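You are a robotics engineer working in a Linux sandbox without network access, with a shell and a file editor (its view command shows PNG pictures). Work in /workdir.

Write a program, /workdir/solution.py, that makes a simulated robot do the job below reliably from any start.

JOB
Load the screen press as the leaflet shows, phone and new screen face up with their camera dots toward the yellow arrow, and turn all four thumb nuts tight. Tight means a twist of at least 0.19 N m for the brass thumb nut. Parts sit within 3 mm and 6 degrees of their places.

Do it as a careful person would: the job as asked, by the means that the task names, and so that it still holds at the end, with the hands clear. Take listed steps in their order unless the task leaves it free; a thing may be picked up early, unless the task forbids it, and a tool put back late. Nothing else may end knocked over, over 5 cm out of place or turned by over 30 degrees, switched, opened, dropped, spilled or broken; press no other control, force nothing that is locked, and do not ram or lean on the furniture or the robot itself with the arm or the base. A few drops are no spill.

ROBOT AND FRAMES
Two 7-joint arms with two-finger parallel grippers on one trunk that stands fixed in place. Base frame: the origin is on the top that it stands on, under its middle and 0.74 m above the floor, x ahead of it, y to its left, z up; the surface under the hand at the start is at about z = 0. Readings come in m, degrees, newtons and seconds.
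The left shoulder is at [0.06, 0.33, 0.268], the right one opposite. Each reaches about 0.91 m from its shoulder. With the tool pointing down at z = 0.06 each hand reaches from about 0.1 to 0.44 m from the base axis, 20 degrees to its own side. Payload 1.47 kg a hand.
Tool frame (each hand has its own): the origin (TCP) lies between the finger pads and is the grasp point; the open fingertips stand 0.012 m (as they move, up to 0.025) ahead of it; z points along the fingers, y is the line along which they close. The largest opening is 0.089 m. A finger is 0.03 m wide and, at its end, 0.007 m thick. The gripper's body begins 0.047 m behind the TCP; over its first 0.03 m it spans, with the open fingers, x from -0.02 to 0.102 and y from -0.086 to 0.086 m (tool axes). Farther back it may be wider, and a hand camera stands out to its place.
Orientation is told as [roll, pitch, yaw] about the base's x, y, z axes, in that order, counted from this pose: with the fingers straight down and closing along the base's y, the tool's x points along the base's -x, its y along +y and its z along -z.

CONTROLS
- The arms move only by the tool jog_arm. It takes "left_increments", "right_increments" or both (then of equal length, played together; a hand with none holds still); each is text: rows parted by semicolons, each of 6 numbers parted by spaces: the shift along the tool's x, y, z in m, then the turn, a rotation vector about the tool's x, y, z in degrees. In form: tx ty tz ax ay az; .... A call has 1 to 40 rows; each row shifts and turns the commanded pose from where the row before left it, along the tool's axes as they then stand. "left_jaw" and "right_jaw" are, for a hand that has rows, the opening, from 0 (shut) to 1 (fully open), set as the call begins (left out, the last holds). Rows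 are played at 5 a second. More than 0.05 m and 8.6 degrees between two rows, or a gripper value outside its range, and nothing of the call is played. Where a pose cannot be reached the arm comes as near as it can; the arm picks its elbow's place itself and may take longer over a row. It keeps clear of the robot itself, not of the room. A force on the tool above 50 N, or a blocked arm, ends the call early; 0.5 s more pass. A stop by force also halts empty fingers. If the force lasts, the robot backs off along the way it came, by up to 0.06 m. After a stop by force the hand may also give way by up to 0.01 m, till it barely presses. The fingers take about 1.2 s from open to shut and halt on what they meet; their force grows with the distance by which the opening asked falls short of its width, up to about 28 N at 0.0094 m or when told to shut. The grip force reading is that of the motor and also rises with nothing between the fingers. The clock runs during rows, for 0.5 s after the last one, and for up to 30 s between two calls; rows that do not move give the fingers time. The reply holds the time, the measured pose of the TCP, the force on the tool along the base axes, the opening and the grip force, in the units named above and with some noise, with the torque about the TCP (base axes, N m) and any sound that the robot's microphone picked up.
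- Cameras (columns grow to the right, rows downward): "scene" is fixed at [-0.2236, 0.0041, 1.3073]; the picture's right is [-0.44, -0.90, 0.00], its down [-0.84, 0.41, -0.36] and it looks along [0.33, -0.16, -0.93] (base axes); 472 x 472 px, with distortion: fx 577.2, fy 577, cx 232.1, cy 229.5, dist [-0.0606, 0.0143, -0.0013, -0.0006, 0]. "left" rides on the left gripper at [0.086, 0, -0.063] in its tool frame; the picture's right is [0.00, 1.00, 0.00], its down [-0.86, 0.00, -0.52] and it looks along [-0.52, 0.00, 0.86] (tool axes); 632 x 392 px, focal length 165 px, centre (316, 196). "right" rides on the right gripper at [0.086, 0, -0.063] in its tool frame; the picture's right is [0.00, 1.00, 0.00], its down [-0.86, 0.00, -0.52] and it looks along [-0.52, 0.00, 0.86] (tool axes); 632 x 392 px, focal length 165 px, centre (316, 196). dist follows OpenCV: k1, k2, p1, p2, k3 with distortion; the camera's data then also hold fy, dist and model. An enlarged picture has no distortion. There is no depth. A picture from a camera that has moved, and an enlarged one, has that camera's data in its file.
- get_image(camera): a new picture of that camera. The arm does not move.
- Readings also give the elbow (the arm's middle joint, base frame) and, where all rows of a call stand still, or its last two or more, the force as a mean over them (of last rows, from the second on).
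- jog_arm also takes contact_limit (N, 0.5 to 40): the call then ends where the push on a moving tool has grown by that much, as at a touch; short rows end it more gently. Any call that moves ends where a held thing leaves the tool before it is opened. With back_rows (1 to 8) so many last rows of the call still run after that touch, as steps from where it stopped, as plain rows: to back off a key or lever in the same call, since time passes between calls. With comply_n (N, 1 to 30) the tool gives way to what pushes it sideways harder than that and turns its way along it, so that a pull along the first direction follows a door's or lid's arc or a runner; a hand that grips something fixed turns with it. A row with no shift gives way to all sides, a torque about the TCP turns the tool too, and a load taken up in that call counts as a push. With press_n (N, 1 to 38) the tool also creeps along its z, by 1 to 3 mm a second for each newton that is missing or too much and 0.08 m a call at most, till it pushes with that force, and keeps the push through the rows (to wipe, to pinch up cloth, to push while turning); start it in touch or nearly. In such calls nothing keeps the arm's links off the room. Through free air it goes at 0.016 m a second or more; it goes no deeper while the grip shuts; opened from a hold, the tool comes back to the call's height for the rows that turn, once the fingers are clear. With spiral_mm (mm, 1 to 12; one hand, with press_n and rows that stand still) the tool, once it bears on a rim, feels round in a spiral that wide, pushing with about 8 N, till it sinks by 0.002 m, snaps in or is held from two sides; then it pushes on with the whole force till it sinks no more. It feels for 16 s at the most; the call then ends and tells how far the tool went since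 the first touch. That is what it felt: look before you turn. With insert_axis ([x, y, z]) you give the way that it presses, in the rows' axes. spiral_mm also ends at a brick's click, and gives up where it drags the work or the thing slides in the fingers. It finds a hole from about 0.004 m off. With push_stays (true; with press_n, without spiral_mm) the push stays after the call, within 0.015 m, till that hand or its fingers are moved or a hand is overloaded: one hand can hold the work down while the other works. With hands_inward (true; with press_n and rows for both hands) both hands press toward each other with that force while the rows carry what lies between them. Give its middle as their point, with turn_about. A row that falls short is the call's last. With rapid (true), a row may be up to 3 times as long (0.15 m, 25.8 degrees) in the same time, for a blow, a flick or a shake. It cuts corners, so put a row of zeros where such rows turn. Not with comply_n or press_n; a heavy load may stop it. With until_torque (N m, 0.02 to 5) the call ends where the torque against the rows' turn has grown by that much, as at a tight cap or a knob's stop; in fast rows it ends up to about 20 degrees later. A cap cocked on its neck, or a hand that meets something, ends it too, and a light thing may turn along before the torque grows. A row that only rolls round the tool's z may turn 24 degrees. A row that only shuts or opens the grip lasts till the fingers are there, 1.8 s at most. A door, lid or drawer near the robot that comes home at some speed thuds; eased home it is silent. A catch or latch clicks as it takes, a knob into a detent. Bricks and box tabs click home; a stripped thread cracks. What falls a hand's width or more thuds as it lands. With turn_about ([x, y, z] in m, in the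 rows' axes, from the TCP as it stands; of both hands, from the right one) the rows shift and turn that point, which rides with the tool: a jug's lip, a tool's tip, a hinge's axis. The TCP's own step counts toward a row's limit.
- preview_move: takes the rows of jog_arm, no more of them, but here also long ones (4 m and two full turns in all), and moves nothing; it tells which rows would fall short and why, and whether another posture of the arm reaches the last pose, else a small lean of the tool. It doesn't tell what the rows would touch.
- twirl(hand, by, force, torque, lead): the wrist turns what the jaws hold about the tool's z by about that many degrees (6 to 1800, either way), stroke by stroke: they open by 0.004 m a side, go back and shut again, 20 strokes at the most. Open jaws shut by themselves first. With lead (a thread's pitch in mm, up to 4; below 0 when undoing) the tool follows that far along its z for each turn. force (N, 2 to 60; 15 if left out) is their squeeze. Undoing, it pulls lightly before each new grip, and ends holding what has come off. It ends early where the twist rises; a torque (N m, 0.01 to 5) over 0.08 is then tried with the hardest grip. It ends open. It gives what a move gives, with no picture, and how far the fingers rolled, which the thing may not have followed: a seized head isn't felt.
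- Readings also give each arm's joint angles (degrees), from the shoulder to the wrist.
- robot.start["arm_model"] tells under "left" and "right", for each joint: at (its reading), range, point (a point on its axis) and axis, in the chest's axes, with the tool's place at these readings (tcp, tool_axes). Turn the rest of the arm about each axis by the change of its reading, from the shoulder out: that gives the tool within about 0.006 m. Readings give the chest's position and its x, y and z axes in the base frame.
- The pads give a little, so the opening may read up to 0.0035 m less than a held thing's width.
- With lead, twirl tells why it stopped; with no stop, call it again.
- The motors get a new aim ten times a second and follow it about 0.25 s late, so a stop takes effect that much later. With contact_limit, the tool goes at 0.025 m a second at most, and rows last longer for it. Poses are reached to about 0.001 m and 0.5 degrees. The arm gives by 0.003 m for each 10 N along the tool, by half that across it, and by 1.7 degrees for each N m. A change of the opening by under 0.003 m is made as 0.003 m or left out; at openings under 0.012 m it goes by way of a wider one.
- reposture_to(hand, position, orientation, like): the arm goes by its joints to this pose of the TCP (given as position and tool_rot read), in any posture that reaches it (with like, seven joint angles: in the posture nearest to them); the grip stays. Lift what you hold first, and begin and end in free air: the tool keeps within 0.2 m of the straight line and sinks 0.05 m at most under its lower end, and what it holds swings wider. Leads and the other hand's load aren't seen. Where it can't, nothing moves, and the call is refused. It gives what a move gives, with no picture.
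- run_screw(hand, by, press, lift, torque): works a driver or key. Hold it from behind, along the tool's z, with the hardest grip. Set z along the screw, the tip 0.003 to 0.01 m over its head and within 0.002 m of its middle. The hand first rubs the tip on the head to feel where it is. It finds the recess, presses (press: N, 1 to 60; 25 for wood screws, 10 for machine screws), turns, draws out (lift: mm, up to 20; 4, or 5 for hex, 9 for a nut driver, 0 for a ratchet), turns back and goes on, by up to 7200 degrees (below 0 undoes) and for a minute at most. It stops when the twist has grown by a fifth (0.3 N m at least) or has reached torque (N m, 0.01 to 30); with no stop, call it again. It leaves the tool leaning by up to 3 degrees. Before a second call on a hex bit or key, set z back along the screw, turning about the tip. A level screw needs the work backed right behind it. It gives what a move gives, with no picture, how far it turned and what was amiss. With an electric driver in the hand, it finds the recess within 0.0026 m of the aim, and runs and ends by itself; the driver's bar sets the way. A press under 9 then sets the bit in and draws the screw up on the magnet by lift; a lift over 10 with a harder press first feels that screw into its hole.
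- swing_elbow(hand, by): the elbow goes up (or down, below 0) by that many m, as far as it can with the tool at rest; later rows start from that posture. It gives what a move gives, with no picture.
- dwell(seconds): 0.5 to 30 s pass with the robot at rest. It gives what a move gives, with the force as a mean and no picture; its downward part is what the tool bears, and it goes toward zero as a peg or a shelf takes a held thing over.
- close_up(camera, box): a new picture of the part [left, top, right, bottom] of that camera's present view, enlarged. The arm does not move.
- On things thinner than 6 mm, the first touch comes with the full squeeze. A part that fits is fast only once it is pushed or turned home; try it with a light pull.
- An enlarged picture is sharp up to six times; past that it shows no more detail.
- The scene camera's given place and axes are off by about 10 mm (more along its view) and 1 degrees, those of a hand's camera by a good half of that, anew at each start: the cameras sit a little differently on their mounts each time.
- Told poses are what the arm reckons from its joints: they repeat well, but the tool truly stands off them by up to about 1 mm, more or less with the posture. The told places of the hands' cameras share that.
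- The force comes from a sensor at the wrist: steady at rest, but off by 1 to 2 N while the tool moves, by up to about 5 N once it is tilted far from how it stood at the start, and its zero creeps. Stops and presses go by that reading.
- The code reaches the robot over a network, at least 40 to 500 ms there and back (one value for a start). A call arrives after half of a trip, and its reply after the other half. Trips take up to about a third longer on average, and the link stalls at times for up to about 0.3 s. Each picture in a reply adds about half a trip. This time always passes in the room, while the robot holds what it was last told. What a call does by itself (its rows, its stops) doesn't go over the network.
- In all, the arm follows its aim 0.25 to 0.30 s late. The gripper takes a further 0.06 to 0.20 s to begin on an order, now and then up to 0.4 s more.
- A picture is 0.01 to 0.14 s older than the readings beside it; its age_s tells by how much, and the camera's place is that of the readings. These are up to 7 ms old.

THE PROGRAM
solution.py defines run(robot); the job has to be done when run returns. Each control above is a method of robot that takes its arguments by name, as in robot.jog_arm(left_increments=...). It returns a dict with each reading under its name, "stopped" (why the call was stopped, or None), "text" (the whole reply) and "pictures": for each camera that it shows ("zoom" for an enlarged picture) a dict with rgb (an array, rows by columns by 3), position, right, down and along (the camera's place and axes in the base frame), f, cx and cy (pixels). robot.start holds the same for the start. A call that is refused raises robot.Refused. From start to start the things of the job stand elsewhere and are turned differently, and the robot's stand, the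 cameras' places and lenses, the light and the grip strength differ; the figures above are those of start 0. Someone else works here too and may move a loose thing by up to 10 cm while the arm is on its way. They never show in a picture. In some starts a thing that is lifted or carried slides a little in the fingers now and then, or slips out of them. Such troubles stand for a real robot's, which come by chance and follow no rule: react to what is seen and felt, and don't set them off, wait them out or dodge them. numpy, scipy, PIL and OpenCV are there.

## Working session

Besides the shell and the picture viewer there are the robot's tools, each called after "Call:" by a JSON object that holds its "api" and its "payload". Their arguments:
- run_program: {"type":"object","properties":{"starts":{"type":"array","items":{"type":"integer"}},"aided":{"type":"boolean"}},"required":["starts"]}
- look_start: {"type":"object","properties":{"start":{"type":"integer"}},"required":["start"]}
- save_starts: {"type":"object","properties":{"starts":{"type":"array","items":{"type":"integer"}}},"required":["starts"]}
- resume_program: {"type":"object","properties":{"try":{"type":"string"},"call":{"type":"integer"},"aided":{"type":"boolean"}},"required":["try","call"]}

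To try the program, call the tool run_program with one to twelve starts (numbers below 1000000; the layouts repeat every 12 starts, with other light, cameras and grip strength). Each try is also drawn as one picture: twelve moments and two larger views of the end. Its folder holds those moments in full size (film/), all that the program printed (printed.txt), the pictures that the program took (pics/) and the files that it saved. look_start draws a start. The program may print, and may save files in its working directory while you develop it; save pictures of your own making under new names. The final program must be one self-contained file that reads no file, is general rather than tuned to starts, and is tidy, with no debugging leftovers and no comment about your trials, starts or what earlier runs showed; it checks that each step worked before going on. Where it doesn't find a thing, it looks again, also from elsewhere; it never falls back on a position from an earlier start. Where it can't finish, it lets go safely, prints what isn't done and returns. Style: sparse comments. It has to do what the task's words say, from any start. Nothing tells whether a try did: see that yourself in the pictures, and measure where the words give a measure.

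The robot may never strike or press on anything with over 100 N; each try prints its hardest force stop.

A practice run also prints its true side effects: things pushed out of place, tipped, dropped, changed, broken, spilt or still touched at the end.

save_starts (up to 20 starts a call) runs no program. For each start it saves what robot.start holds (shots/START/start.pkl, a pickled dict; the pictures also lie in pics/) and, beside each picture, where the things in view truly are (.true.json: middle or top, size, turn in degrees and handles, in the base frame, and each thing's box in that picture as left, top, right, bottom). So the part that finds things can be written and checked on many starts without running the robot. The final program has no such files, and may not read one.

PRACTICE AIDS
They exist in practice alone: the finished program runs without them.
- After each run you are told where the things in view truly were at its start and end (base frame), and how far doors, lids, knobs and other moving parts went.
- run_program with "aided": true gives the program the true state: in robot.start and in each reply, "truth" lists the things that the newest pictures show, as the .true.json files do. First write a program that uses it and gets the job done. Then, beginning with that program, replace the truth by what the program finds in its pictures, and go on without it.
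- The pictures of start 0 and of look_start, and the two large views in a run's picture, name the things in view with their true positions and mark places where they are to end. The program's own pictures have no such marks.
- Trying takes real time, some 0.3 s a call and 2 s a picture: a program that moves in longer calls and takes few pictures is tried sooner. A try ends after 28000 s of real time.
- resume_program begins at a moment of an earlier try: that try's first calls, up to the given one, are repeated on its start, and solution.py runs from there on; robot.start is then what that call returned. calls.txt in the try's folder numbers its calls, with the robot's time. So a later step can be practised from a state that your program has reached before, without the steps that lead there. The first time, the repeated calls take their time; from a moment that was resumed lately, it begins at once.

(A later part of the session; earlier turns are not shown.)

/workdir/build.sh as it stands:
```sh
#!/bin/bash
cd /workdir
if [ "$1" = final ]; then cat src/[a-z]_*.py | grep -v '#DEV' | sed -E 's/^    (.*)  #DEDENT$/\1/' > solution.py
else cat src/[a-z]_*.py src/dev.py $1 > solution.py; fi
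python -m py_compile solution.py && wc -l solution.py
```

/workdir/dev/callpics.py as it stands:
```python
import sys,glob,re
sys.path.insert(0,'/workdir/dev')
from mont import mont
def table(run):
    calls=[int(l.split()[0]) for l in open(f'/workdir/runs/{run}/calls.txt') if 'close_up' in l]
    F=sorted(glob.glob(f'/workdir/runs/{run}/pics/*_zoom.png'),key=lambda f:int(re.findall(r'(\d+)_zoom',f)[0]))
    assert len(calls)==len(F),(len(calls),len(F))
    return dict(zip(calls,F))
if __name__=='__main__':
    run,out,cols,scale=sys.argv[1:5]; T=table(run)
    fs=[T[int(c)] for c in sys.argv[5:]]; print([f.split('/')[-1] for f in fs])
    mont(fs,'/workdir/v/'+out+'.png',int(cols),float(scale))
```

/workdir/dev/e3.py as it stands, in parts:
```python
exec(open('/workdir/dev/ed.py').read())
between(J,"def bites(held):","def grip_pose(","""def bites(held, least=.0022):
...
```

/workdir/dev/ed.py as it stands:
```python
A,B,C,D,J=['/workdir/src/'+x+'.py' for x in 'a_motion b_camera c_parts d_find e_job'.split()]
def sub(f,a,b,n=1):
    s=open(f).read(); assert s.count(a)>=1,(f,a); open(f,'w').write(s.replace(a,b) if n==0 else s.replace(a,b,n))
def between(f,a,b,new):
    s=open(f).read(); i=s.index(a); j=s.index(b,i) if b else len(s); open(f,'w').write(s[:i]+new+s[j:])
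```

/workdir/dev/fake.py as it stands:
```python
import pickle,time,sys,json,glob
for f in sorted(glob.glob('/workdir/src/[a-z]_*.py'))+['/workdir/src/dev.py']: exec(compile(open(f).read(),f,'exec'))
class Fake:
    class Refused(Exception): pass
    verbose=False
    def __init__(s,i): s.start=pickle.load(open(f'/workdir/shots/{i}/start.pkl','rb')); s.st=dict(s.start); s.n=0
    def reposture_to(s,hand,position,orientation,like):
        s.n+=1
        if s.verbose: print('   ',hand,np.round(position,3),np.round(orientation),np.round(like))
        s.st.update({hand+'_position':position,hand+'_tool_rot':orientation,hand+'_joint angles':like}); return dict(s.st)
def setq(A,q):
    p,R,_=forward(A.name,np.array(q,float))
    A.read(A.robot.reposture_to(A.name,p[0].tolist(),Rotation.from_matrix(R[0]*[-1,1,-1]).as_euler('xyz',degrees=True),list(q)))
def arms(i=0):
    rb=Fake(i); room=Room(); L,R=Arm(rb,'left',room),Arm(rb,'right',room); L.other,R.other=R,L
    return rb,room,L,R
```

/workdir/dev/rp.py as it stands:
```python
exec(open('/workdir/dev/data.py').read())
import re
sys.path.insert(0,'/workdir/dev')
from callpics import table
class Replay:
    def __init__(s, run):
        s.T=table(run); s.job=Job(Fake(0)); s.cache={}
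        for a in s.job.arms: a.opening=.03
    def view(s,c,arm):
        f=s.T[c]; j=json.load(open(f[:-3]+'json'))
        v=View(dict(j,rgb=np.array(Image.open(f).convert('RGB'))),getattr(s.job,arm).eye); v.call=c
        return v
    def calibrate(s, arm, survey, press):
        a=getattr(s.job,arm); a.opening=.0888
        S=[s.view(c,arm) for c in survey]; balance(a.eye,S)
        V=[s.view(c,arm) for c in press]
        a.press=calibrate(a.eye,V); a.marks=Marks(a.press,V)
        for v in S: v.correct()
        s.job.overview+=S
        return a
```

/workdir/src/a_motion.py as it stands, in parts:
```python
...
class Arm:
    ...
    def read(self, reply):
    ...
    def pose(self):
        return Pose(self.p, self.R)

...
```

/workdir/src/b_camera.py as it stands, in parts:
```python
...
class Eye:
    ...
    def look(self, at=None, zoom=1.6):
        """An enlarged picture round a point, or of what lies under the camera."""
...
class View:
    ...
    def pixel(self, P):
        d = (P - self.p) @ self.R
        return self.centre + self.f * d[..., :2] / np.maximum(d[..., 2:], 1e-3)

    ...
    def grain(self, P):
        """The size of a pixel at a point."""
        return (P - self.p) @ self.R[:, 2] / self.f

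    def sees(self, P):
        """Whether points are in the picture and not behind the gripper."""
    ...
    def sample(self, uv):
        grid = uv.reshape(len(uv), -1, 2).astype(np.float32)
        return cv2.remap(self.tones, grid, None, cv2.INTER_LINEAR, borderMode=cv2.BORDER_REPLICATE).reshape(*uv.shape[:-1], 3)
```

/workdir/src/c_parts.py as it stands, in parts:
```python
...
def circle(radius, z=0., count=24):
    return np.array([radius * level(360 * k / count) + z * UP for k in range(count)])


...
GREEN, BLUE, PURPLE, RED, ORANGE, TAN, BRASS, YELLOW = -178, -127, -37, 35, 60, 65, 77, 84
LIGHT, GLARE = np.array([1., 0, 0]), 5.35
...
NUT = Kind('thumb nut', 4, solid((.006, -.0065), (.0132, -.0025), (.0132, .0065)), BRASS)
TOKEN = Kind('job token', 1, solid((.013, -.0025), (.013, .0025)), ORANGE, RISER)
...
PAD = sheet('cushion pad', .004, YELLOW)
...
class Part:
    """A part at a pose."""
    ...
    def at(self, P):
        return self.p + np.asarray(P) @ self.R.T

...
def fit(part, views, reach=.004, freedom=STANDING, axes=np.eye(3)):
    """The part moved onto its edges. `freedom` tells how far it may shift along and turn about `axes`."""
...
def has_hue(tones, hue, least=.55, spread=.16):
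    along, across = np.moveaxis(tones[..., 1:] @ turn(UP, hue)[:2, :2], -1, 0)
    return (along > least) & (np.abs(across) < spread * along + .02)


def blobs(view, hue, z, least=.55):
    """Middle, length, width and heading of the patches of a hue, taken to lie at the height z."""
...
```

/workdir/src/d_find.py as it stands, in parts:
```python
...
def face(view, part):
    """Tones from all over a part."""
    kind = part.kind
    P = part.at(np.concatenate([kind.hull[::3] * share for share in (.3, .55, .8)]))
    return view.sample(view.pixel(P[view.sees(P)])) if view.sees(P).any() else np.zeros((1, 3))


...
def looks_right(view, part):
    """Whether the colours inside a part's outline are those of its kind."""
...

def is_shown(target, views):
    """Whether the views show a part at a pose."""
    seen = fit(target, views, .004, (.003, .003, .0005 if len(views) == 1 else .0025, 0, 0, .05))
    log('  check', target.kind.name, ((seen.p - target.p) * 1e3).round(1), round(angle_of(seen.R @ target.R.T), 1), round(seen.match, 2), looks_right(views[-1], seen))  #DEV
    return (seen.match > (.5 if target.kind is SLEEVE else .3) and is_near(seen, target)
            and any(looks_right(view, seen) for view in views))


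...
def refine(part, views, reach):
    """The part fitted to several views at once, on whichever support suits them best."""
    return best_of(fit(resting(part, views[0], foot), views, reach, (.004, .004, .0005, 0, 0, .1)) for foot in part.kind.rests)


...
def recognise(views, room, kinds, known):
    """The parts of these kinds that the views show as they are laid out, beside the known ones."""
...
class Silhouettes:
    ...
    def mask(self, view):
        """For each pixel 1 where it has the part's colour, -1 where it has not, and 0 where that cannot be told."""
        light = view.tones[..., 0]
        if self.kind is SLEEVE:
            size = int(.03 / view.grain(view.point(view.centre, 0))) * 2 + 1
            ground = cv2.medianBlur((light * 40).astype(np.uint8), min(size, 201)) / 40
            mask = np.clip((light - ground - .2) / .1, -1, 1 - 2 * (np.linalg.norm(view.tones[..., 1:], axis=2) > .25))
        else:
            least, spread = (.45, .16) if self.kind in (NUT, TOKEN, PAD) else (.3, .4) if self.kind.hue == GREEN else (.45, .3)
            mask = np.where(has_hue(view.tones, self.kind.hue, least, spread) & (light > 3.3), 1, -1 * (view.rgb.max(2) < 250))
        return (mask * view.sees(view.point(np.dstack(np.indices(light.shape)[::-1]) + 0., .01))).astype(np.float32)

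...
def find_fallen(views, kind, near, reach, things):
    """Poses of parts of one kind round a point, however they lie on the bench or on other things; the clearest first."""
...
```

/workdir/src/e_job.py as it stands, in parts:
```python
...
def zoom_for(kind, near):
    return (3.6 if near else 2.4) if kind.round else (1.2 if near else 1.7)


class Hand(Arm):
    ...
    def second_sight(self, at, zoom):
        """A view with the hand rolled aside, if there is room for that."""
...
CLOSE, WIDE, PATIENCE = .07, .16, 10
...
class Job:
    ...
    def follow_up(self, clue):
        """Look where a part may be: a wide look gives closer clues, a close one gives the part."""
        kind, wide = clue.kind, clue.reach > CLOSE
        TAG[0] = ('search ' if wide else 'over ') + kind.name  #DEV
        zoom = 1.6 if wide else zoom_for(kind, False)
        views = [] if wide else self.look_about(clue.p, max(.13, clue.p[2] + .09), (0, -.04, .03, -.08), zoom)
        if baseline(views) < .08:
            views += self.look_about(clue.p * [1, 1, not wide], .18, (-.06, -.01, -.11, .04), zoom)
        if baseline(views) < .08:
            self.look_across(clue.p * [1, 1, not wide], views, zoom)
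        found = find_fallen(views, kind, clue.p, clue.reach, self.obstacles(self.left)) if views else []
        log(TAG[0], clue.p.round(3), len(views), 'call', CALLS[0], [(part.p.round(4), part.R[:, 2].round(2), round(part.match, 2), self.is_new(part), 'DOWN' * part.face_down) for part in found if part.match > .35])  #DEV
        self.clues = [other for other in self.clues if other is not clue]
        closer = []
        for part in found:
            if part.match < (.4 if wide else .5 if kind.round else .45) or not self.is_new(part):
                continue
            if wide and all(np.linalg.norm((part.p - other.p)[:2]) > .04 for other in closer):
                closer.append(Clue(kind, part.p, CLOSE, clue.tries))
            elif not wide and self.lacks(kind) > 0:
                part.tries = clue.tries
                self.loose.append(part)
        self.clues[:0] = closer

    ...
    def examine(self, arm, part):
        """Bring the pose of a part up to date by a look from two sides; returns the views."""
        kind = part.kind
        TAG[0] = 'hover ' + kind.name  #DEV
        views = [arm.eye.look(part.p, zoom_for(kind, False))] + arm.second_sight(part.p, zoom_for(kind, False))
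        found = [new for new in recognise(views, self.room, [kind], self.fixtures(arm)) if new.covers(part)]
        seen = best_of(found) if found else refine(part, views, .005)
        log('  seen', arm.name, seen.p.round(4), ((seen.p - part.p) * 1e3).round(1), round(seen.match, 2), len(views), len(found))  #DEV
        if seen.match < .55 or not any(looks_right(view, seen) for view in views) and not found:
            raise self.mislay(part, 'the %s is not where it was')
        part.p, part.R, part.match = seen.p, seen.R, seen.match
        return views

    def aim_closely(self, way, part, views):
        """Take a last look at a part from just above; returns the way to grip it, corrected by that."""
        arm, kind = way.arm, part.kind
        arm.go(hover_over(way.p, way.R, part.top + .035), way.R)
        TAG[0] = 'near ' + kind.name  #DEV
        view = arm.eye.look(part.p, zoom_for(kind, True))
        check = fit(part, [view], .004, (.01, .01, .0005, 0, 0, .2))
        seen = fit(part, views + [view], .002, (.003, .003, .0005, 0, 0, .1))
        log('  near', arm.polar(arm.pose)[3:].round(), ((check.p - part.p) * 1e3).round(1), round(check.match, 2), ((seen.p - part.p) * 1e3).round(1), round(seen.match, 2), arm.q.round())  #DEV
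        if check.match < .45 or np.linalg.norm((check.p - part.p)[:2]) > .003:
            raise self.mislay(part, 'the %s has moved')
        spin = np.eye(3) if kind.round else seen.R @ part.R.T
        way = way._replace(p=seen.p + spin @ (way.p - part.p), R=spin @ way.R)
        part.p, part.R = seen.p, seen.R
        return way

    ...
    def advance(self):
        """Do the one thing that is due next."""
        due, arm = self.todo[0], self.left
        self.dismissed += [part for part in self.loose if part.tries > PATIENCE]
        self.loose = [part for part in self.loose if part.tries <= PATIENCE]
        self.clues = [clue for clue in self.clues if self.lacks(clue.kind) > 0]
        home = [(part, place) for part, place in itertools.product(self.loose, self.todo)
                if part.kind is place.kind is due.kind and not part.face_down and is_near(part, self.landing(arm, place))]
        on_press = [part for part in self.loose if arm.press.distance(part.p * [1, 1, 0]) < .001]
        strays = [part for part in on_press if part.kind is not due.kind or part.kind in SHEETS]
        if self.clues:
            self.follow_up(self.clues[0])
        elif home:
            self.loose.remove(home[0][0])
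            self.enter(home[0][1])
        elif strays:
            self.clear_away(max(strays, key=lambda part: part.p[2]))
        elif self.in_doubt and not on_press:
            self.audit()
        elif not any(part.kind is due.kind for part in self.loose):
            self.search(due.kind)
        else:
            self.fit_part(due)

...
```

```bash
cd /workdir; cat > dev/t81.py <<'EOF'
exec(open('/workdir/dev/rp.py').read())
tiles=[]
for run,tp in (('052_start343',[.279,.185,.0155]),('052_start345',[.226,.181,.0155]),('052_start344',[.219,.169,.0155]),('052_start346',[.295,.174,.0155])):
    r=Replay(run); C=sorted(r.T)
    L=r.calibrate('left',C[:3],C[3:11])
    print(run,'gains',L.eye.gains)
    tok=Part(TOKEN,tp)
    row=[]
    for v in r.job.overview:
        if not v.sees(tok.p): continue
        t=face(v,tok); m=np.median(t,0); uv=v.pixel(tok.p).astype(int)
        print('  call',v.call,'tones',m.round(2),'hue',round(np.degrees(np.arctan2(m[2],m[1]))),'sat',np.hypot(*m[1:]).round(2),'rgb',v.rgb[uv[1],uv[0]],'looks',looks_right(v,tok), 'blobs',[(p.round(3),round(l,3),round(w,3)) for p,l,w,a in blobs(v,ORANGE,.0155) if np.linalg.norm(p-tok.p)<.03], round(fit(tok,[v]).match,2))
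        im=np.pad(v.rgb,((40,40),(40,40),(0,0)))[uv[1]:uv[1]+80,uv[0]:uv[0]+80]
        row.append(cv2.resize(im,(200,200)))
    tiles.append(np.hstack((row+[np.zeros((200,200,3),np.uint8)]*3)[:3]))
    print('  rec',[(p.p.round(3),round(p.match,2)) for p in recognise(r.job.overview,r.job.room,[TOKEN],[])])
Image.fromarray(np.vstack(tiles)).save('v/tok.png')
EOF
time python dev/t81.py
```

```text
052_start343 gains [1.1039 0.9846 0.9267]
  call 5 tones [5.1  0.39 0.88] hue 66 sat 0.96 rgb [255 213 133] looks True blobs [(array([0.278, 0.185, 0.016]), 0.034, 0.028)] 0.81
  call 8 tones [5.33 0.26 0.48] hue 62 sat 0.55 rgb [220 177 125] looks True blobs [(array([0.282, 0.187, 0.016]), 0.027, 0.021)] 0.74
  call 11 tones [4.06 0.59 1.12] hue 62 sat 1.27 rgb [110 105  87] looks True blobs [(array([0.278, 0.185, 0.016]), 0.029, 0.028)] 0.91
  rec [(array([0.278, 0.185, 0.015]), np.float64(0.84))]
052_start345 gains [1.0248 0.9842 0.9915]
  call 5 tones [5.19 0.26 0.8 ] hue 72 sat 0.84 rgb [228 175 104] looks False blobs [(array([0.217, 0.184, 0.016]), 0.013, 0.006), (array([0.225, 0.183, 0.016]), 0.006, 0.004), (array([0.232, 0.174, 0.016]), 0.027, 0.022)] 0.78
  call 8 tones [5.32 0.17 0.53] hue 73 sat 0.56 rgb [224 173 109] looks False blobs [(array([0.229, 0.179, 0.016]), 0.028, 0.022)] 0.81
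  call 11 tones [4.86 0.58 1.01] hue 60 sat 1.16 rgb [183 161 127] looks True blobs [(array([0.227, 0.181, 0.016]), 0.029, 0.028)] 0.91
  rec [(array([0.227, 0.181, 0.016]), np.float64(0.85))]
052_start344 gains [1.1704 0.9818 0.886 ]
  call 5 tones [4.82 0.58 1.08] hue 62 sat 1.22 rgb [121  78  32] looks True blobs [(array([0.22 , 0.168, 0.016]), 0.033, 0.028)] 0.92
  call 8 tones [4.95 0.5  0.73] hue 56 sat 0.89 rgb [176 129  86] looks True blobs [(array([0.219, 0.169, 0.016]), 0.03, 0.027)] 0.95
  call 11 tones [4.77 0.6  0.97] hue 58 sat 1.14 rgb [145 143 124] looks True blobs [(array([0.219, 0.169, 0.016]), 0.028, 0.027)] 0.91
  rec [(array([0.219, 0.169, 0.015]), np.float64(0.93))]
052_start346 gains [1.0688 0.9868 0.9505]
  call 5 tones [4.72 0.59 1.21] hue 64 sat 1.34 rgb [141  94  51] looks True blobs [(array([0.296, 0.173, 0.016]), 0.034, 0.028)] 0.86
  call 8 tones [5.01 0.47 0.67] hue 55 sat 0.82 rgb [140  97  64] looks True blobs [(array([0.296, 0.174, 0.016]), 0.028, 0.027)] 0.84
  call 11 tones [3.96 0.6  1.1 ] hue 61 sat 1.25 rgb [52 49 37] looks True blobs [(array([0.295, 0.174, 0.016]), 0.03, 0.028)] 0.82
  rec [(array([0.295, 0.174, 0.016]), np.float64(0.83))]
real	0m4.207s
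user	0m3.776s
sys	0m0.430s
```

View /workdir/v/tok.png

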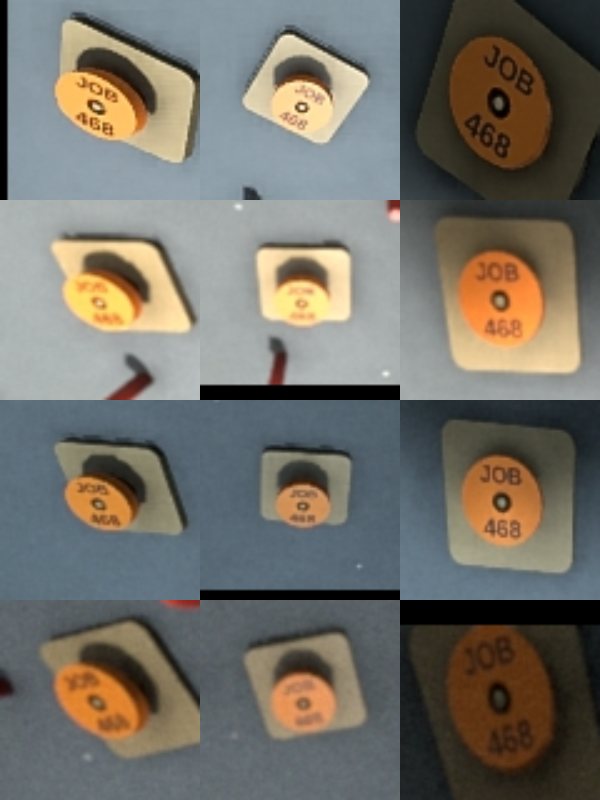

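```bash
cd /workdir; cat > dev/t82.py <<'EOF'
exec(open('/workdir/dev/rp.py').read())
tiles=[]
for run,tp in (('052_start343',[.279,.185,.0155]),('052_start345',[.226,.181,.0155])):
    r=Replay(run); C=sorted(r.T)
    L=r.calibrate('left',C[:3],C[3:11]); L.opening=.039
    tok=Part(TOKEN,tp)
    tw=max(int(l.split()[0]) for l in open('/workdir/runs/%s/calls.txt'%run) if 'twirl' in l)
    row=[]
    for c in [c for c in C if c>tw][:16]:
        v=r.view(c,'left')
        if not v.sees(tok.p) or np.linalg.norm(v.p-tok.p)>.3: continue
        t=face(v,tok); m=np.median(t,0); uv=v.pixel(tok.p).astype(int)
        print('  call',v.call,'f',round(v.f),'tones',m.round(2),'hue',round(np.degrees(np.arctan2(m[2],m[1]))),'sat',np.hypot(*m[1:]).round(2),'looks',looks_right(v,tok), 'blobs',[(p.round(3),round(l,3),round(w,3)) for p,l,w,a in blobs(v,ORANGE,.0155) if np.linalg.norm(p-tok.p)<.03][:2], round(fit(tok,[v]).match,2))
        h=int(.03/v.grain(tok.p))
        im=np.pad(v.rgb,((h,h),(h,h),(0,0)))[uv[1]:uv[1]+2*h,uv[0]:uv[0]+2*h]
        row.append(cv2.resize(im,(150,150)))
    row=(row+[np.zeros((150,150,3),np.uint8)]*14)[:14]
    tiles+=[np.hstack(row[:7]),np.hstack(row[7:])]
Image.fromarray(np.vstack(tiles)).save('v/tok2.png')
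EOF
time python dev/t82.py
```

```text
  call 1060 f 396 tones [5.12 0.42 0.88] hue 65 sat 0.97 looks True blobs [(array([0.279, 0.185, 0.016]), 0.029, 0.027)] 0.8
  call 1063 f 397 tones [5.48 0.15 0.33] hue 66 sat 0.36 looks False blobs [(array([0.277, 0.185, 0.016]), 0.006, 0.006), (array([0.29 , 0.187, 0.016]), 0.023, 0.01)] 0.38
  call 1066 f 396 tones [5.49 0.12 0.32] hue 69 sat 0.34 looks False blobs [(array([0.277, 0.184, 0.016]), 0.005, 0.005), (array([0.29 , 0.189, 0.016]), 0.022, 0.009)] 0.37
  call 1069 f 397 tones [5.15 0.42 0.86] hue 64 sat 0.96 looks True blobs [(array([0.278, 0.185, 0.016]), 0.029, 0.028)] 0.82
  call 1072 f 397 tones [5.22 0.35 0.79] hue 66 sat 0.86 looks True blobs [(array([0.279, 0.185, 0.016]), 0.029, 0.028)] 0.78
  call 1075 f 264 tones [4.9  0.51 0.78] hue 57 sat 0.94 looks True blobs [(array([0.279, 0.185, 0.016]), 0.027, 0.027)] 0.88
  call 1078 f 264 tones [5.25 0.33 0.67] hue 63 sat 0.75 looks True blobs [(array([0.279, 0.185, 0.016]), 0.028, 0.027)] 0.86
  call 1081 f 264 tones [5.29 0.29 0.6 ] hue 64 sat 0.67 looks True blobs [(array([0.28 , 0.185, 0.016]), 0.027, 0.026)] 0.77
  call 1084 f 397 tones [5.43 0.18 0.41] hue 66 sat 0.45 looks False blobs [(array([0.277, 0.184, 0.016]), 0.006, 0.006), (array([0.287, 0.191, 0.016]), 0.024, 0.011)] 0.44
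  call 1087 f 396 tones [5.23 0.32 0.81] hue 69 sat 0.87 looks True blobs [(array([0.279, 0.185, 0.016]), 0.029, 0.028)] 0.84
  call 1090 f 396 tones [5.12 0.38 0.78] hue 64 sat 0.87 looks True blobs [(array([0.279, 0.185, 0.016]), 0.028, 0.028)] 0.78
  call 1025 f 397 tones [5.33 0.13 0.55] hue 77 sat 0.57 looks False blobs [(array([0.218, 0.187, 0.016]), 0.004, 0.003), (array([0.218, 0.183, 0.016]), 0.005, 0.003)] 0.55
  call 1028 f 397 tones [5.23 0.18 0.81] hue 77 sat 0.83 looks False blobs [(array([0.235, 0.186, 0.016]), 0.004, 0.003), (array([0.235, 0.18 , 0.016]), 0.008, 0.004)] 0.84
  call 1031 f 397 tones [5.48 0.05 0.25] hue 80 sat 0.25 looks False blobs [(array([0.225, 0.181, 0.016]), 0.005, 0.005), (array([0.238, 0.185, 0.016]), 0.022, 0.009)] 0.37
  call 1040 f 397 tones [5.16 0.29 0.85] hue 71 sat 0.9 looks False blobs [(array([0.227, 0.181, 0.016]), 0.029, 0.028)] 0.79
  call 1043 f 396 tones [5.23 0.2  0.78] hue 76 sat 0.81 looks False blobs [(array([0.227, 0.182, 0.016]), 0.006, 0.006), (array([0.219, 0.183, 0.016]), 0.012, 0.005)] 0.7
  call 1046 f 264 tones [5.48 0.05 0.24] hue 78 sat 0.24 looks False blobs [(array([0.24 , 0.183, 0.016]), 0.014, 0.003)] 0.29
  call 1049 f 264 tones [4.81 0.59 1.01] hue 60 sat 1.17 looks True blobs [(array([0.227, 0.181, 0.016]), 0.029, 0.028)] 0.92
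  call 1052 f 264 tones [5.3  0.18 0.61] hue 74 sat 0.63 looks False blobs [(array([0.226, 0.182, 0.016]), 0.006, 0.006), (array([0.234, 0.181, 0.016]), 0.013, 0.005)] 0.57
  call 1077 f 264 tones [5.47 0.06 0.28] hue 79 sat 0.29 looks False blobs [(array([0.24 , 0.182, 0.016]), 0.013, 0.003)] 0.32
real	0m2.994s
user	0m2.899s
sys	0m0.248s
```

View /workdir/v/tok2.png

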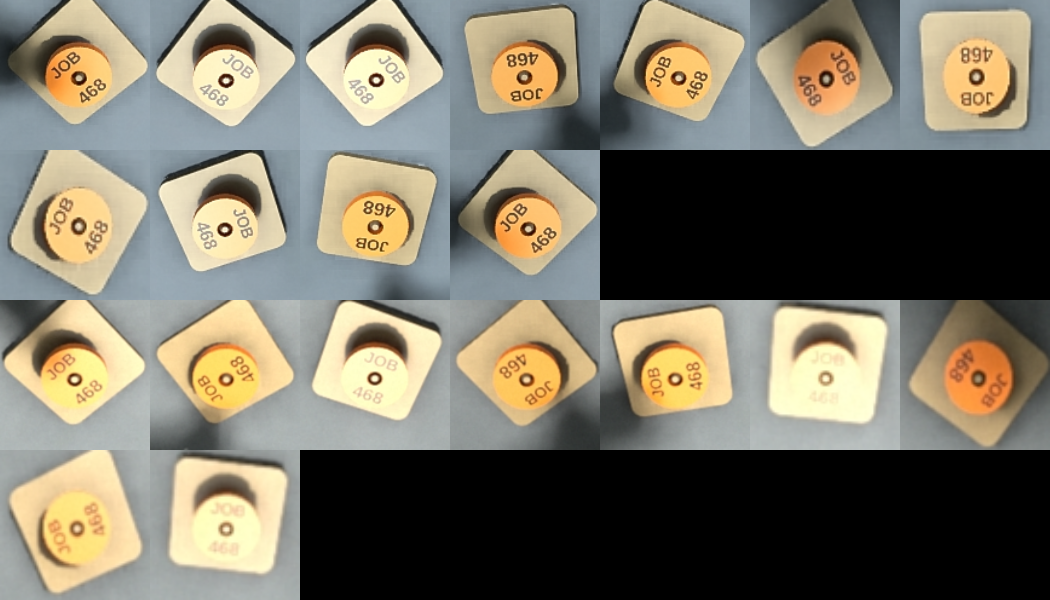

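```bash
cd /workdir; cat > dev/t83.py <<'EOF'
exec(open('/workdir/dev/rp.py').read())
for run,tp,sets in (('052_start343',[.279,.185,.0155],[(1060,1063),(1066,1069,1072),(1084,1087,1090)]),('052_start345',[.226,.181,.0155],[(1025,1028),(1031,1040,1043)])):
    r=Replay(run); C=sorted(r.T)
    L=r.calibrate('left',C[:3],C[3:11]); L.opening=.039
    tok=Part(TOKEN,tp)
    for cs in sets:
        V=[r.view(c,'left') for c in cs]
        f=lambda ps:[(((p.p-tok.p)*1e3).round(1),p.R[2,2].round(2),round(p.match,2)) for p in ps]
        print(run,cs)
        print('  recognise',f(recognise(V,r.job.room,[TOKEN],[])),'refine',f([refine(tok,V,.005)]),[looks_right(v,tok) for v in V])
        print('  fallen',f(find_fallen(V,TOKEN,tok.p,CLOSE,[])[:3]))
        print('  single',f([fit(tok,[v],.004,(.01,.01,.0005,0,0,.2)) for v in V]))
        ring=tok.at(circle(.017,-.0105))
        print('  rest',[(np.median(v.sample(v.pixel(ring)),0).round(2)) for v in V])
EOF
time python dev/t83.py
```

```text
052_start343 (1060, 1063)
  recognise [(array([-0.5, -0.1, -0.7]), np.float64(1.0), np.float64(0.51))] refine [(array([-0.5, -0.1, -0.7]), np.float64(1.0), np.float64(0.52))] [np.True_, np.False_]
  fallen [(array([-0.5, -0. , -1. ]), np.float64(0.98), np.float64(0.4)), (array([-0.5, -0. , -1. ]), np.float64(0.98), np.float64(0.4)), (array([-0.4, -0.3,  0. ]), np.float64(1.0), np.float64(0.39))]
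  single [(array([-0.6, -0.5,  0.2]), np.float64(1.0), np.float64(0.79)), (array([0.5, 0. , 0. ]), np.float64(1.0), np.float64(0.38))]
  rest [array([5.18, 0.18, 0.37], dtype=float32), array([5.39, 0.16, 0.28], dtype=float32)]
052_start343 (1066, 1069, 1072)
  recognise [(array([-0.6,  0. , -0. ]), np.float64(1.0), np.float64(0.79))] refine [(array([-0.2,  0.1, -0.6]), np.float64(1.0), np.float64(0.59))] [np.False_, np.True_, np.True_]
  fallen [(array([-0.5,  0. ,  0. ]), np.float64(1.0), np.float64(0.42)), (array([-0.5,  0. ,  0. ]), np.float64(1.0), np.float64(0.42)), (array([-0.5,  0. , -0. ]), np.float64(1.0), np.float64(0.42))]
  single [(array([0.7, 0.2, 0. ]), np.float64(1.0), np.float64(0.37)), (array([-0.7,  0.1,  0.2]), np.float64(1.0), np.float64(0.82)), (array([-0.6, -0.2,  0.2]), np.float64(1.0), np.float64(0.76))]
  rest [array([5.42, 0.15, 0.28], dtype=float32), array([5.15, 0.19, 0.38], dtype=float32), array([5.23, 0.19, 0.37], dtype=float32)]
052_start343 (1084, 1087, 1090)
  recognise [(array([-0.6, -0.2, -0.3]), np.float64(1.0), np.float64(0.79))] refine [(array([-0.4, -0.1, -0.7]), np.float64(1.0), np.float64(0.64))] [np.False_, np.True_, np.True_]
  fallen [(array([-0.6, -0.1,  0. ]), np.float64(1.0), np.float64(0.48)), (array([-0.6, -0.1,  0. ]), np.float64(1.0), np.float64(0.48)), (array([-0.6, -0.1,  0. ]), np.float64(1.0), np.float64(0.48))]
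  single [(array([0.4, 0.4, 0.1]), np.float64(1.0), np.float64(0.44)), (array([-0.8, -0.1,  0.2]), np.float64(1.0), np.float64(0.83)), (array([-0.5, -0.6,  0.3]), np.float64(1.0), np.float64(0.76))]
  rest [array([5.38, 0.17, 0.3 ], dtype=float32), array([5.25, 0.2 , 0.39], dtype=float32), array([5.2 , 0.19, 0.37], dtype=float32)]
052_start345 (1025, 1028)
  recognise [] refine [(array([ 0.5,  0.2, -0.1]), np.float64(1.0), np.float64(0.68))] [np.False_, np.False_]
  fallen [(array([0.4, 0.2, 0. ]), np.float64(1.0), np.float64(0.37)), (array([0.4, 0.2, 0. ]), np.float64(1.0), np.float64(0.37)), (array([ 0.4,  0.2, -0. ]), np.float64(1.0), np.float64(0.37))]
  single [(array([0.7, 0.1, 0.2]), np.float64(1.0), np.float64(0.54)), (array([0.3, 0.1, 0.2]), np.float64(1.0), np.float64(0.84))]
  rest [array([5.36, 0.13, 0.33], dtype=float32), array([5.32, 0.18, 0.39], dtype=float32)]
052_start345 (1031, 1040, 1043)
  recognise [] refine [(array([ 0.9,  0.4, -0.4]), np.float64(1.0), np.float64(0.58))] [np.False_, np.False_, np.False_]
  fallen [(array([ 0.9,  0.4, -0. ]), np.float64(1.0), np.float64(0.3)), (array([ 0.9,  0.4, -0. ]), np.float64(1.0), np.float64(0.3)), (array([0.9, 0.4, 0. ]), np.float64(1.0), np.float64(0.3))]
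  single [(array([ 1.5,  0.7, -0. ]), np.float64(1.0), np.float64(0.37)), (array([0.6, 0.4, 0.2]), np.float64(1.0), np.float64(0.78)), (array([0.7, 0.1, 0.2]), np.float64(1.0), np.float64(0.69))]
  rest [array([5.45, 0.11, 0.25], dtype=float32), array([5.2 , 0.19, 0.4 ], dtype=float32), array([5.31, 0.18, 0.38], dtype=float32)]
real	0m10.502s
user	0m10.262s
sys	0m0.656s
```

```bash
cd /workdir; cat > /tmp/e4.py <<'EOF'
exec(open('/workdir/dev/ed.py').read())
sub(D,'''def is_shown(target, views):
    """Whether the views show a part at a pose."""
''','''def could_be(view, part):
    """Whether the colours suit a part that is expected there; strong light gives the token the colour of brass."""
    return looks_right(view, part) or part.kind is TOKEN and looks_right(view, Part(NUT, part.p, part.R))


def glares(view, part):
    """Whether the light washes the token out, so that much of its outline is lost."""
    return part.kind is TOKEN and np.median(face(view, part)[:, 0]) > GLARE


def without_glare(views, part, least=1):
    clear = [view for view in views if not glares(view, part)]
    return clear if len(clear) >= least else views


def is_shown(target, views):
    """Whether the views show a part at a pose."""
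    views = without_glare(views, target)
''')
sub(D,"            and any(looks_right(view, seen) for view in views))","            and any(could_be(view, seen) for view in views))")
sub(D,'''            mask = np.where(has_hue(view.tones, self.kind.hue, least, spread) & (light > 3.3), 1, -1 * (view.rgb.max(2) < 250))
''','''            coloured = (has_hue(view.tones, ORANGE, .52) | has_hue(view.tones, BRASS, .52) if self.kind is TOKEN
                        else has_hue(view.tones, self.kind.hue, least, spread))
            mask = np.where(coloured & (light > 3.3), 1, -1 * (view.rgb.max(2) < 250))
''')
sub(D,"if self.kind in (NUT, TOKEN, PAD) else","if self.kind in (NUT, PAD) else")
sub(J,'''        found = find_fallen(views, kind, clue.p,''','''        views = views if wide else without_glare(views, Part(kind, clue.p), 2)
        found = find_fallen(views, kind, clue.p,''')
sub(J,'''        views = [arm.eye.look(part.p, zoom_for(kind, False))] + arm.second_sight(part.p, zoom_for(kind, False))
        found =''','''        views = without_glare([arm.eye.look(part.p, zoom_for(kind, False))] + arm.second_sight(part.p, zoom_for(kind, False)), part)
        found =''')
sub(J,"if seen.match < .55 or not any(looks_right(view, seen) for view in views) and not found:","if seen.match < (.3 if glares(views[0], part) else .55) or not any(could_be(view, seen) for view in views) and not found:")
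sub(J,"seen = fit(part, views + [view], .002,","seen = fit(part, without_glare(views + [view], part), .002,")
sub(J,"if check.match < .45 or np.linalg.norm","if check.match < (.2 if glares(view, part) else .45) or np.linalg.norm")
sub(J,'''        self.loose = [part for part in self.loose if part.tries <= PATIENCE]
''','''        self.loose = [part for part in self.loose if part.tries <= PATIENCE and any(place.kind is part.kind for place in self.todo)]
''')
EOF
python /tmp/e4.py; ./build.sh; cat > dev/t84.py <<'EOF'
exec(open('/workdir/dev/rp.py').read())
for run,tp,sets in (('052_start343',[.279,.185,.0155],[(1060,1063),(1063,1066),(1066,1069,1072),(1084,1087,1090),(1063,1066,1069)]),('052_start345',[.226,.181,.0155],[(1025,1028),(1031,1046),(1031,1040,1043),(1025,1031,1043),(1046,1049,1052)])):
    r=Replay(run); C=sorted(r.T)
    L=r.calibrate('left',C[:3],C[3:11]); L.opening=.039
    tok=Part(TOKEN,tp)
    for cs in sets:
        V=[r.view(c,'left') for c in cs]
        f=lambda ps:[(((p.p-tok.p)*1e3).round(1).tolist(),float(p.R[2,2].round(2)),float(round(p.match,2))) for p in ps]
        W=without_glare(V,tok)
        s=refine(tok,W,.005)
        print(run,cs,len(W),'recognise',f(recognise(W,r.job.room,[TOKEN],[])),'refine',f([s]),[bool(could_be(v,s)) for v in W], 'shown',is_shown(tok,V))
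        if len(cs)>2: print('  fallen',f(find_fallen(without_glare(V,tok,2),TOKEN,tok.p,CLOSE,[])[:2]), 'wide',f(find_fallen(V,TOKEN,tok.p,WIDE,[])[:2]))
EOF
head -12 dev/data.py | cut -c1-160; time python dev/t84.py
```

```text
2287 solution.py
exec(open('/workdir/dev/fake.py').read())
from PIL import Image
def keep(v): pass
def load(run, cal=False):
    d=glob.glob(f'/workdir/runs/{run}')[0] if glob.glob(f'/workdir/runs/{run}') else glob.glob(f'/workdir/runs/*_start{run}')[-1]
    K=pickle.load(open(d+'/views.pkl','rb'))
    eyes={n:types.SimpleNamespace(offset=np.zeros(6),gains=np.ones(3,np.float32),arm=types.SimpleNamespace(name=n),axes=None,place=None) for n in ('left','right
    V=[]
    for k in K:
        e=eyes[k['arm']]; e.arm.p,e.arm.R,e.arm.opening=k['tool']
        if cal: e.offset=K[[i for i,j in enumerate(K) if j['arm']==k['arm']][-1]]['offset']
        p,R=k['told']; e.axes=e.arm.R.T@R; e.place=(p-e.arm.p)@e.arm.R
052_start343 (1060, 1063) 1 recognise [([-0.6, -0.5, 0.2], 1.0, 0.79)] refine [([-0.6, -0.5, 0.2], 1.0, 0.79)] [True] shown True
052_start343 (1063, 1066) 2 recognise [] refine [([0.6, 0.1, 0.0], 1.0, 0.37)] [True, True] shown True
052_start343 (1066, 1069, 1072) 2 recognise [([-0.6, 0.0, -0.0], 1.0, 0.79)] refine [([-0.6, -0.0, -0.1], 1.0, 0.79)] [True, True] shown True
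  fallen [([-0.7, -0.0, -0.0], 1.0, 0.67), ([-0.7, -0.0, 0.0], 1.0, 0.67)] wide [([-0.5, 0.0, 0.0], 1.0, 0.48), ([-0.5, 0.0, -0.0], 1.0, 0.48)]
052_start343 (1084, 1087, 1090) 2 recognise [([-0.6, -0.2, -0.3], 1.0, 0.79)] refine [([-0.6, -0.2, -0.3], 1.0, 0.79)] [True, True] shown True
  fallen [([-0.8, -0.2, -0.0], 1.0, 0.69), ([-0.8, -0.2, -0.0], 1.0, 0.69)] wide [([-0.6, -0.1, -0.0], 1.0, 0.52), ([-0.6, -0.1, -0.0], 1.0, 0.52)]
052_start343 (1063, 1066, 1069) 1 recognise [([-0.7, 0.1, 0.2], 1.0, 0.82)] refine [([-0.7, 0.1, 0.2], 1.0, 0.82)] [True] shown True
  fallen [([0.1, 0.2, 0.0], 1.0, 0.35), ([0.1, 0.2, -0.0], 1.0, 0.35)] wide [([0.1, 0.2, 0.0], 1.0, 0.35), ([0.1, 0.2, 0.0], 1.0, 0.35)]
052_start345 (1025, 1028) 2 recognise [] refine [([0.5, 0.2, -0.1], 1.0, 0.68)] [True, True] shown True
052_start345 (1031, 1046) 2 recognise [] refine [([1.8, 0.7, 0.1], 1.0, 0.31)] [True, True] shown False
052_start345 (1031, 1040, 1043) 2 recognise [] refine [([0.7, 0.3, -0.1], 1.0, 0.73)] [True, True] shown True
  fallen [([0.6, 0.2, -0.0], 1.0, 0.61), ([0.6, 0.2, -0.0], 1.0, 0.61)] wide [([0.9, 0.4, -0.0], 1.0, 0.44), ([0.9, 0.4, 0.0], 1.0, 0.44)]
052_start345 (1025, 1031, 1043) 2 recognise [] refine [([0.7, 0.1, 0.3], 1.0, 0.61)] [True, True] shown True
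  fallen [([0.6, 0.2, -0.0], 1.0, 0.53), ([0.6, 0.2, -0.0], 1.0, 0.53)] wide [([0.9, 0.3, 0.0], 1.0, 0.39), ([0.9, 0.3, -0.0], 1.0, 0.39)]
052_start345 (1046, 1049, 1052) 2 recognise [([1.5, 0.7, 0.1], 1.0, 0.67)] refine [([1.5, 0.7, 0.1], 1.0, 0.66)] [True, True] shown True
  fallen [([1.5, 0.7, -0.0], 1.0, 0.54), ([1.5, 0.7, -0.0], 1.0, 0.54)] wide [([1.7, 0.7, 0.0], 1.0, 0.41), ([1.7, 0.8, -0.0], 1.0, 0.41)]
real	0m25.809s
user	0m25.550s
sys	0m1.095s
```

```bash
cd /workdir; ./build.sh final; grep -nE 'TAG|KEPT|CALLS|log\(|DEV|truth' solution.py; awk 'length>140' solution.py | wc -l; diff old/final_052.py solution.py | cut -c1-175; cp solution.py old/final_053.py; cp -r src old/src_053
```

```text
2179 solution.py
482:        logs = np.log(cv2.GaussianBlur(self.rgb * self.eye.gains, (0, 0), .7) + 8)
0
913a914,928
> def could_be(view, part):
>     """Whether the colours suit a part that is expected there; strong light gives the token the colour of brass."""
>     return looks_right(view, part) or part.kind is TOKEN and looks_right(view, Part(NUT, part.p, part.R))
> 
> 
> def glares(view, part):
>     """Whether the light washes the token out, so that much of its outline is lost."""
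>     return part.kind is TOKEN and np.median(face(view, part)[:, 0]) > GLARE
> 
> 
> def without_glare(views, part, least=1):
>     clear = [view for view in views if not glares(view, part)]
>     return clear if len(clear) >= least else views
> 
> 
915a931
>     views = without_glare(views, target)
918c934
<             and any(looks_right(view, seen) for view in views))
---
>             and any(could_be(view, seen) for view in views))
1030,1031c1046,1049
<             least, spread = (.45, .16) if self.kind in (NUT, TOKEN, PAD) else (.3, .4) if self.kind.hue == GREEN else (.45, .3)
<             mask = np.where(has_hue(view.tones, self.kind.hue, least, spread) & (light > 3.3), 1, -1 * (view.rgb.max(2) < 250))
---
>             least, spread = (.45, .16) if self.kind in (NUT, PAD) else (.3, .4) if self.kind.hue == GREEN else (.45, .3)
>             coloured = (has_hue(view.tones, ORANGE, .52) | has_hue(view.tones, BRASS, .52) if self.kind is TOKEN
>                         else has_hue(view.tones, self.kind.hue, least, spread))
>             mask = np.where(coloured & (light > 3.3), 1, -1 * (view.rgb.max(2) < 250))
1577a1596
>         views = views if wide else without_glare(views, Part(kind, clue.p), 2)
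1700c1719
<         views = [arm.eye.look(part.p, zoom_for(kind, False))] + arm.second_sight(part.p, zoom_for(kind, False))
---
>         views = without_glare([arm.eye.look(part.p, zoom_for(kind, False))] + arm.second_sight(part.p, zoom_for(kind, False)), part)
1703c1722
<         if seen.match < .55 or not any(looks_right(view, seen) for view in views) and not found:
---
>         if seen.match < (.3 if glares(views[0], part) else .55) or not any(could_be(view, seen) for view in views) and not found:
1714,1715c1733,1734
<         seen = fit(part, views + [view], .002, (.003, .003, .0005, 0, 0, .1))
<         if check.match < .45 or np.linalg.norm((check.p - part.p)[:2]) > .003:
---
>         seen = fit(part, without_glare(views + [view], part), .002, (.003, .003, .0005, 0, 0, .1))
>         if check.match < (.2 if glares(view, part) else .45) or np.linalg.norm((check.p - part.p)[:2]) > .003:
2110c2129
<         self.loose = [part for part in self.loose if part.tries <= PATIENCE]
---
>         self.loose = [part for part in self.loose if part.tries <= PATIENCE and any(place.kind is part.kind for place in self.todo)]
```

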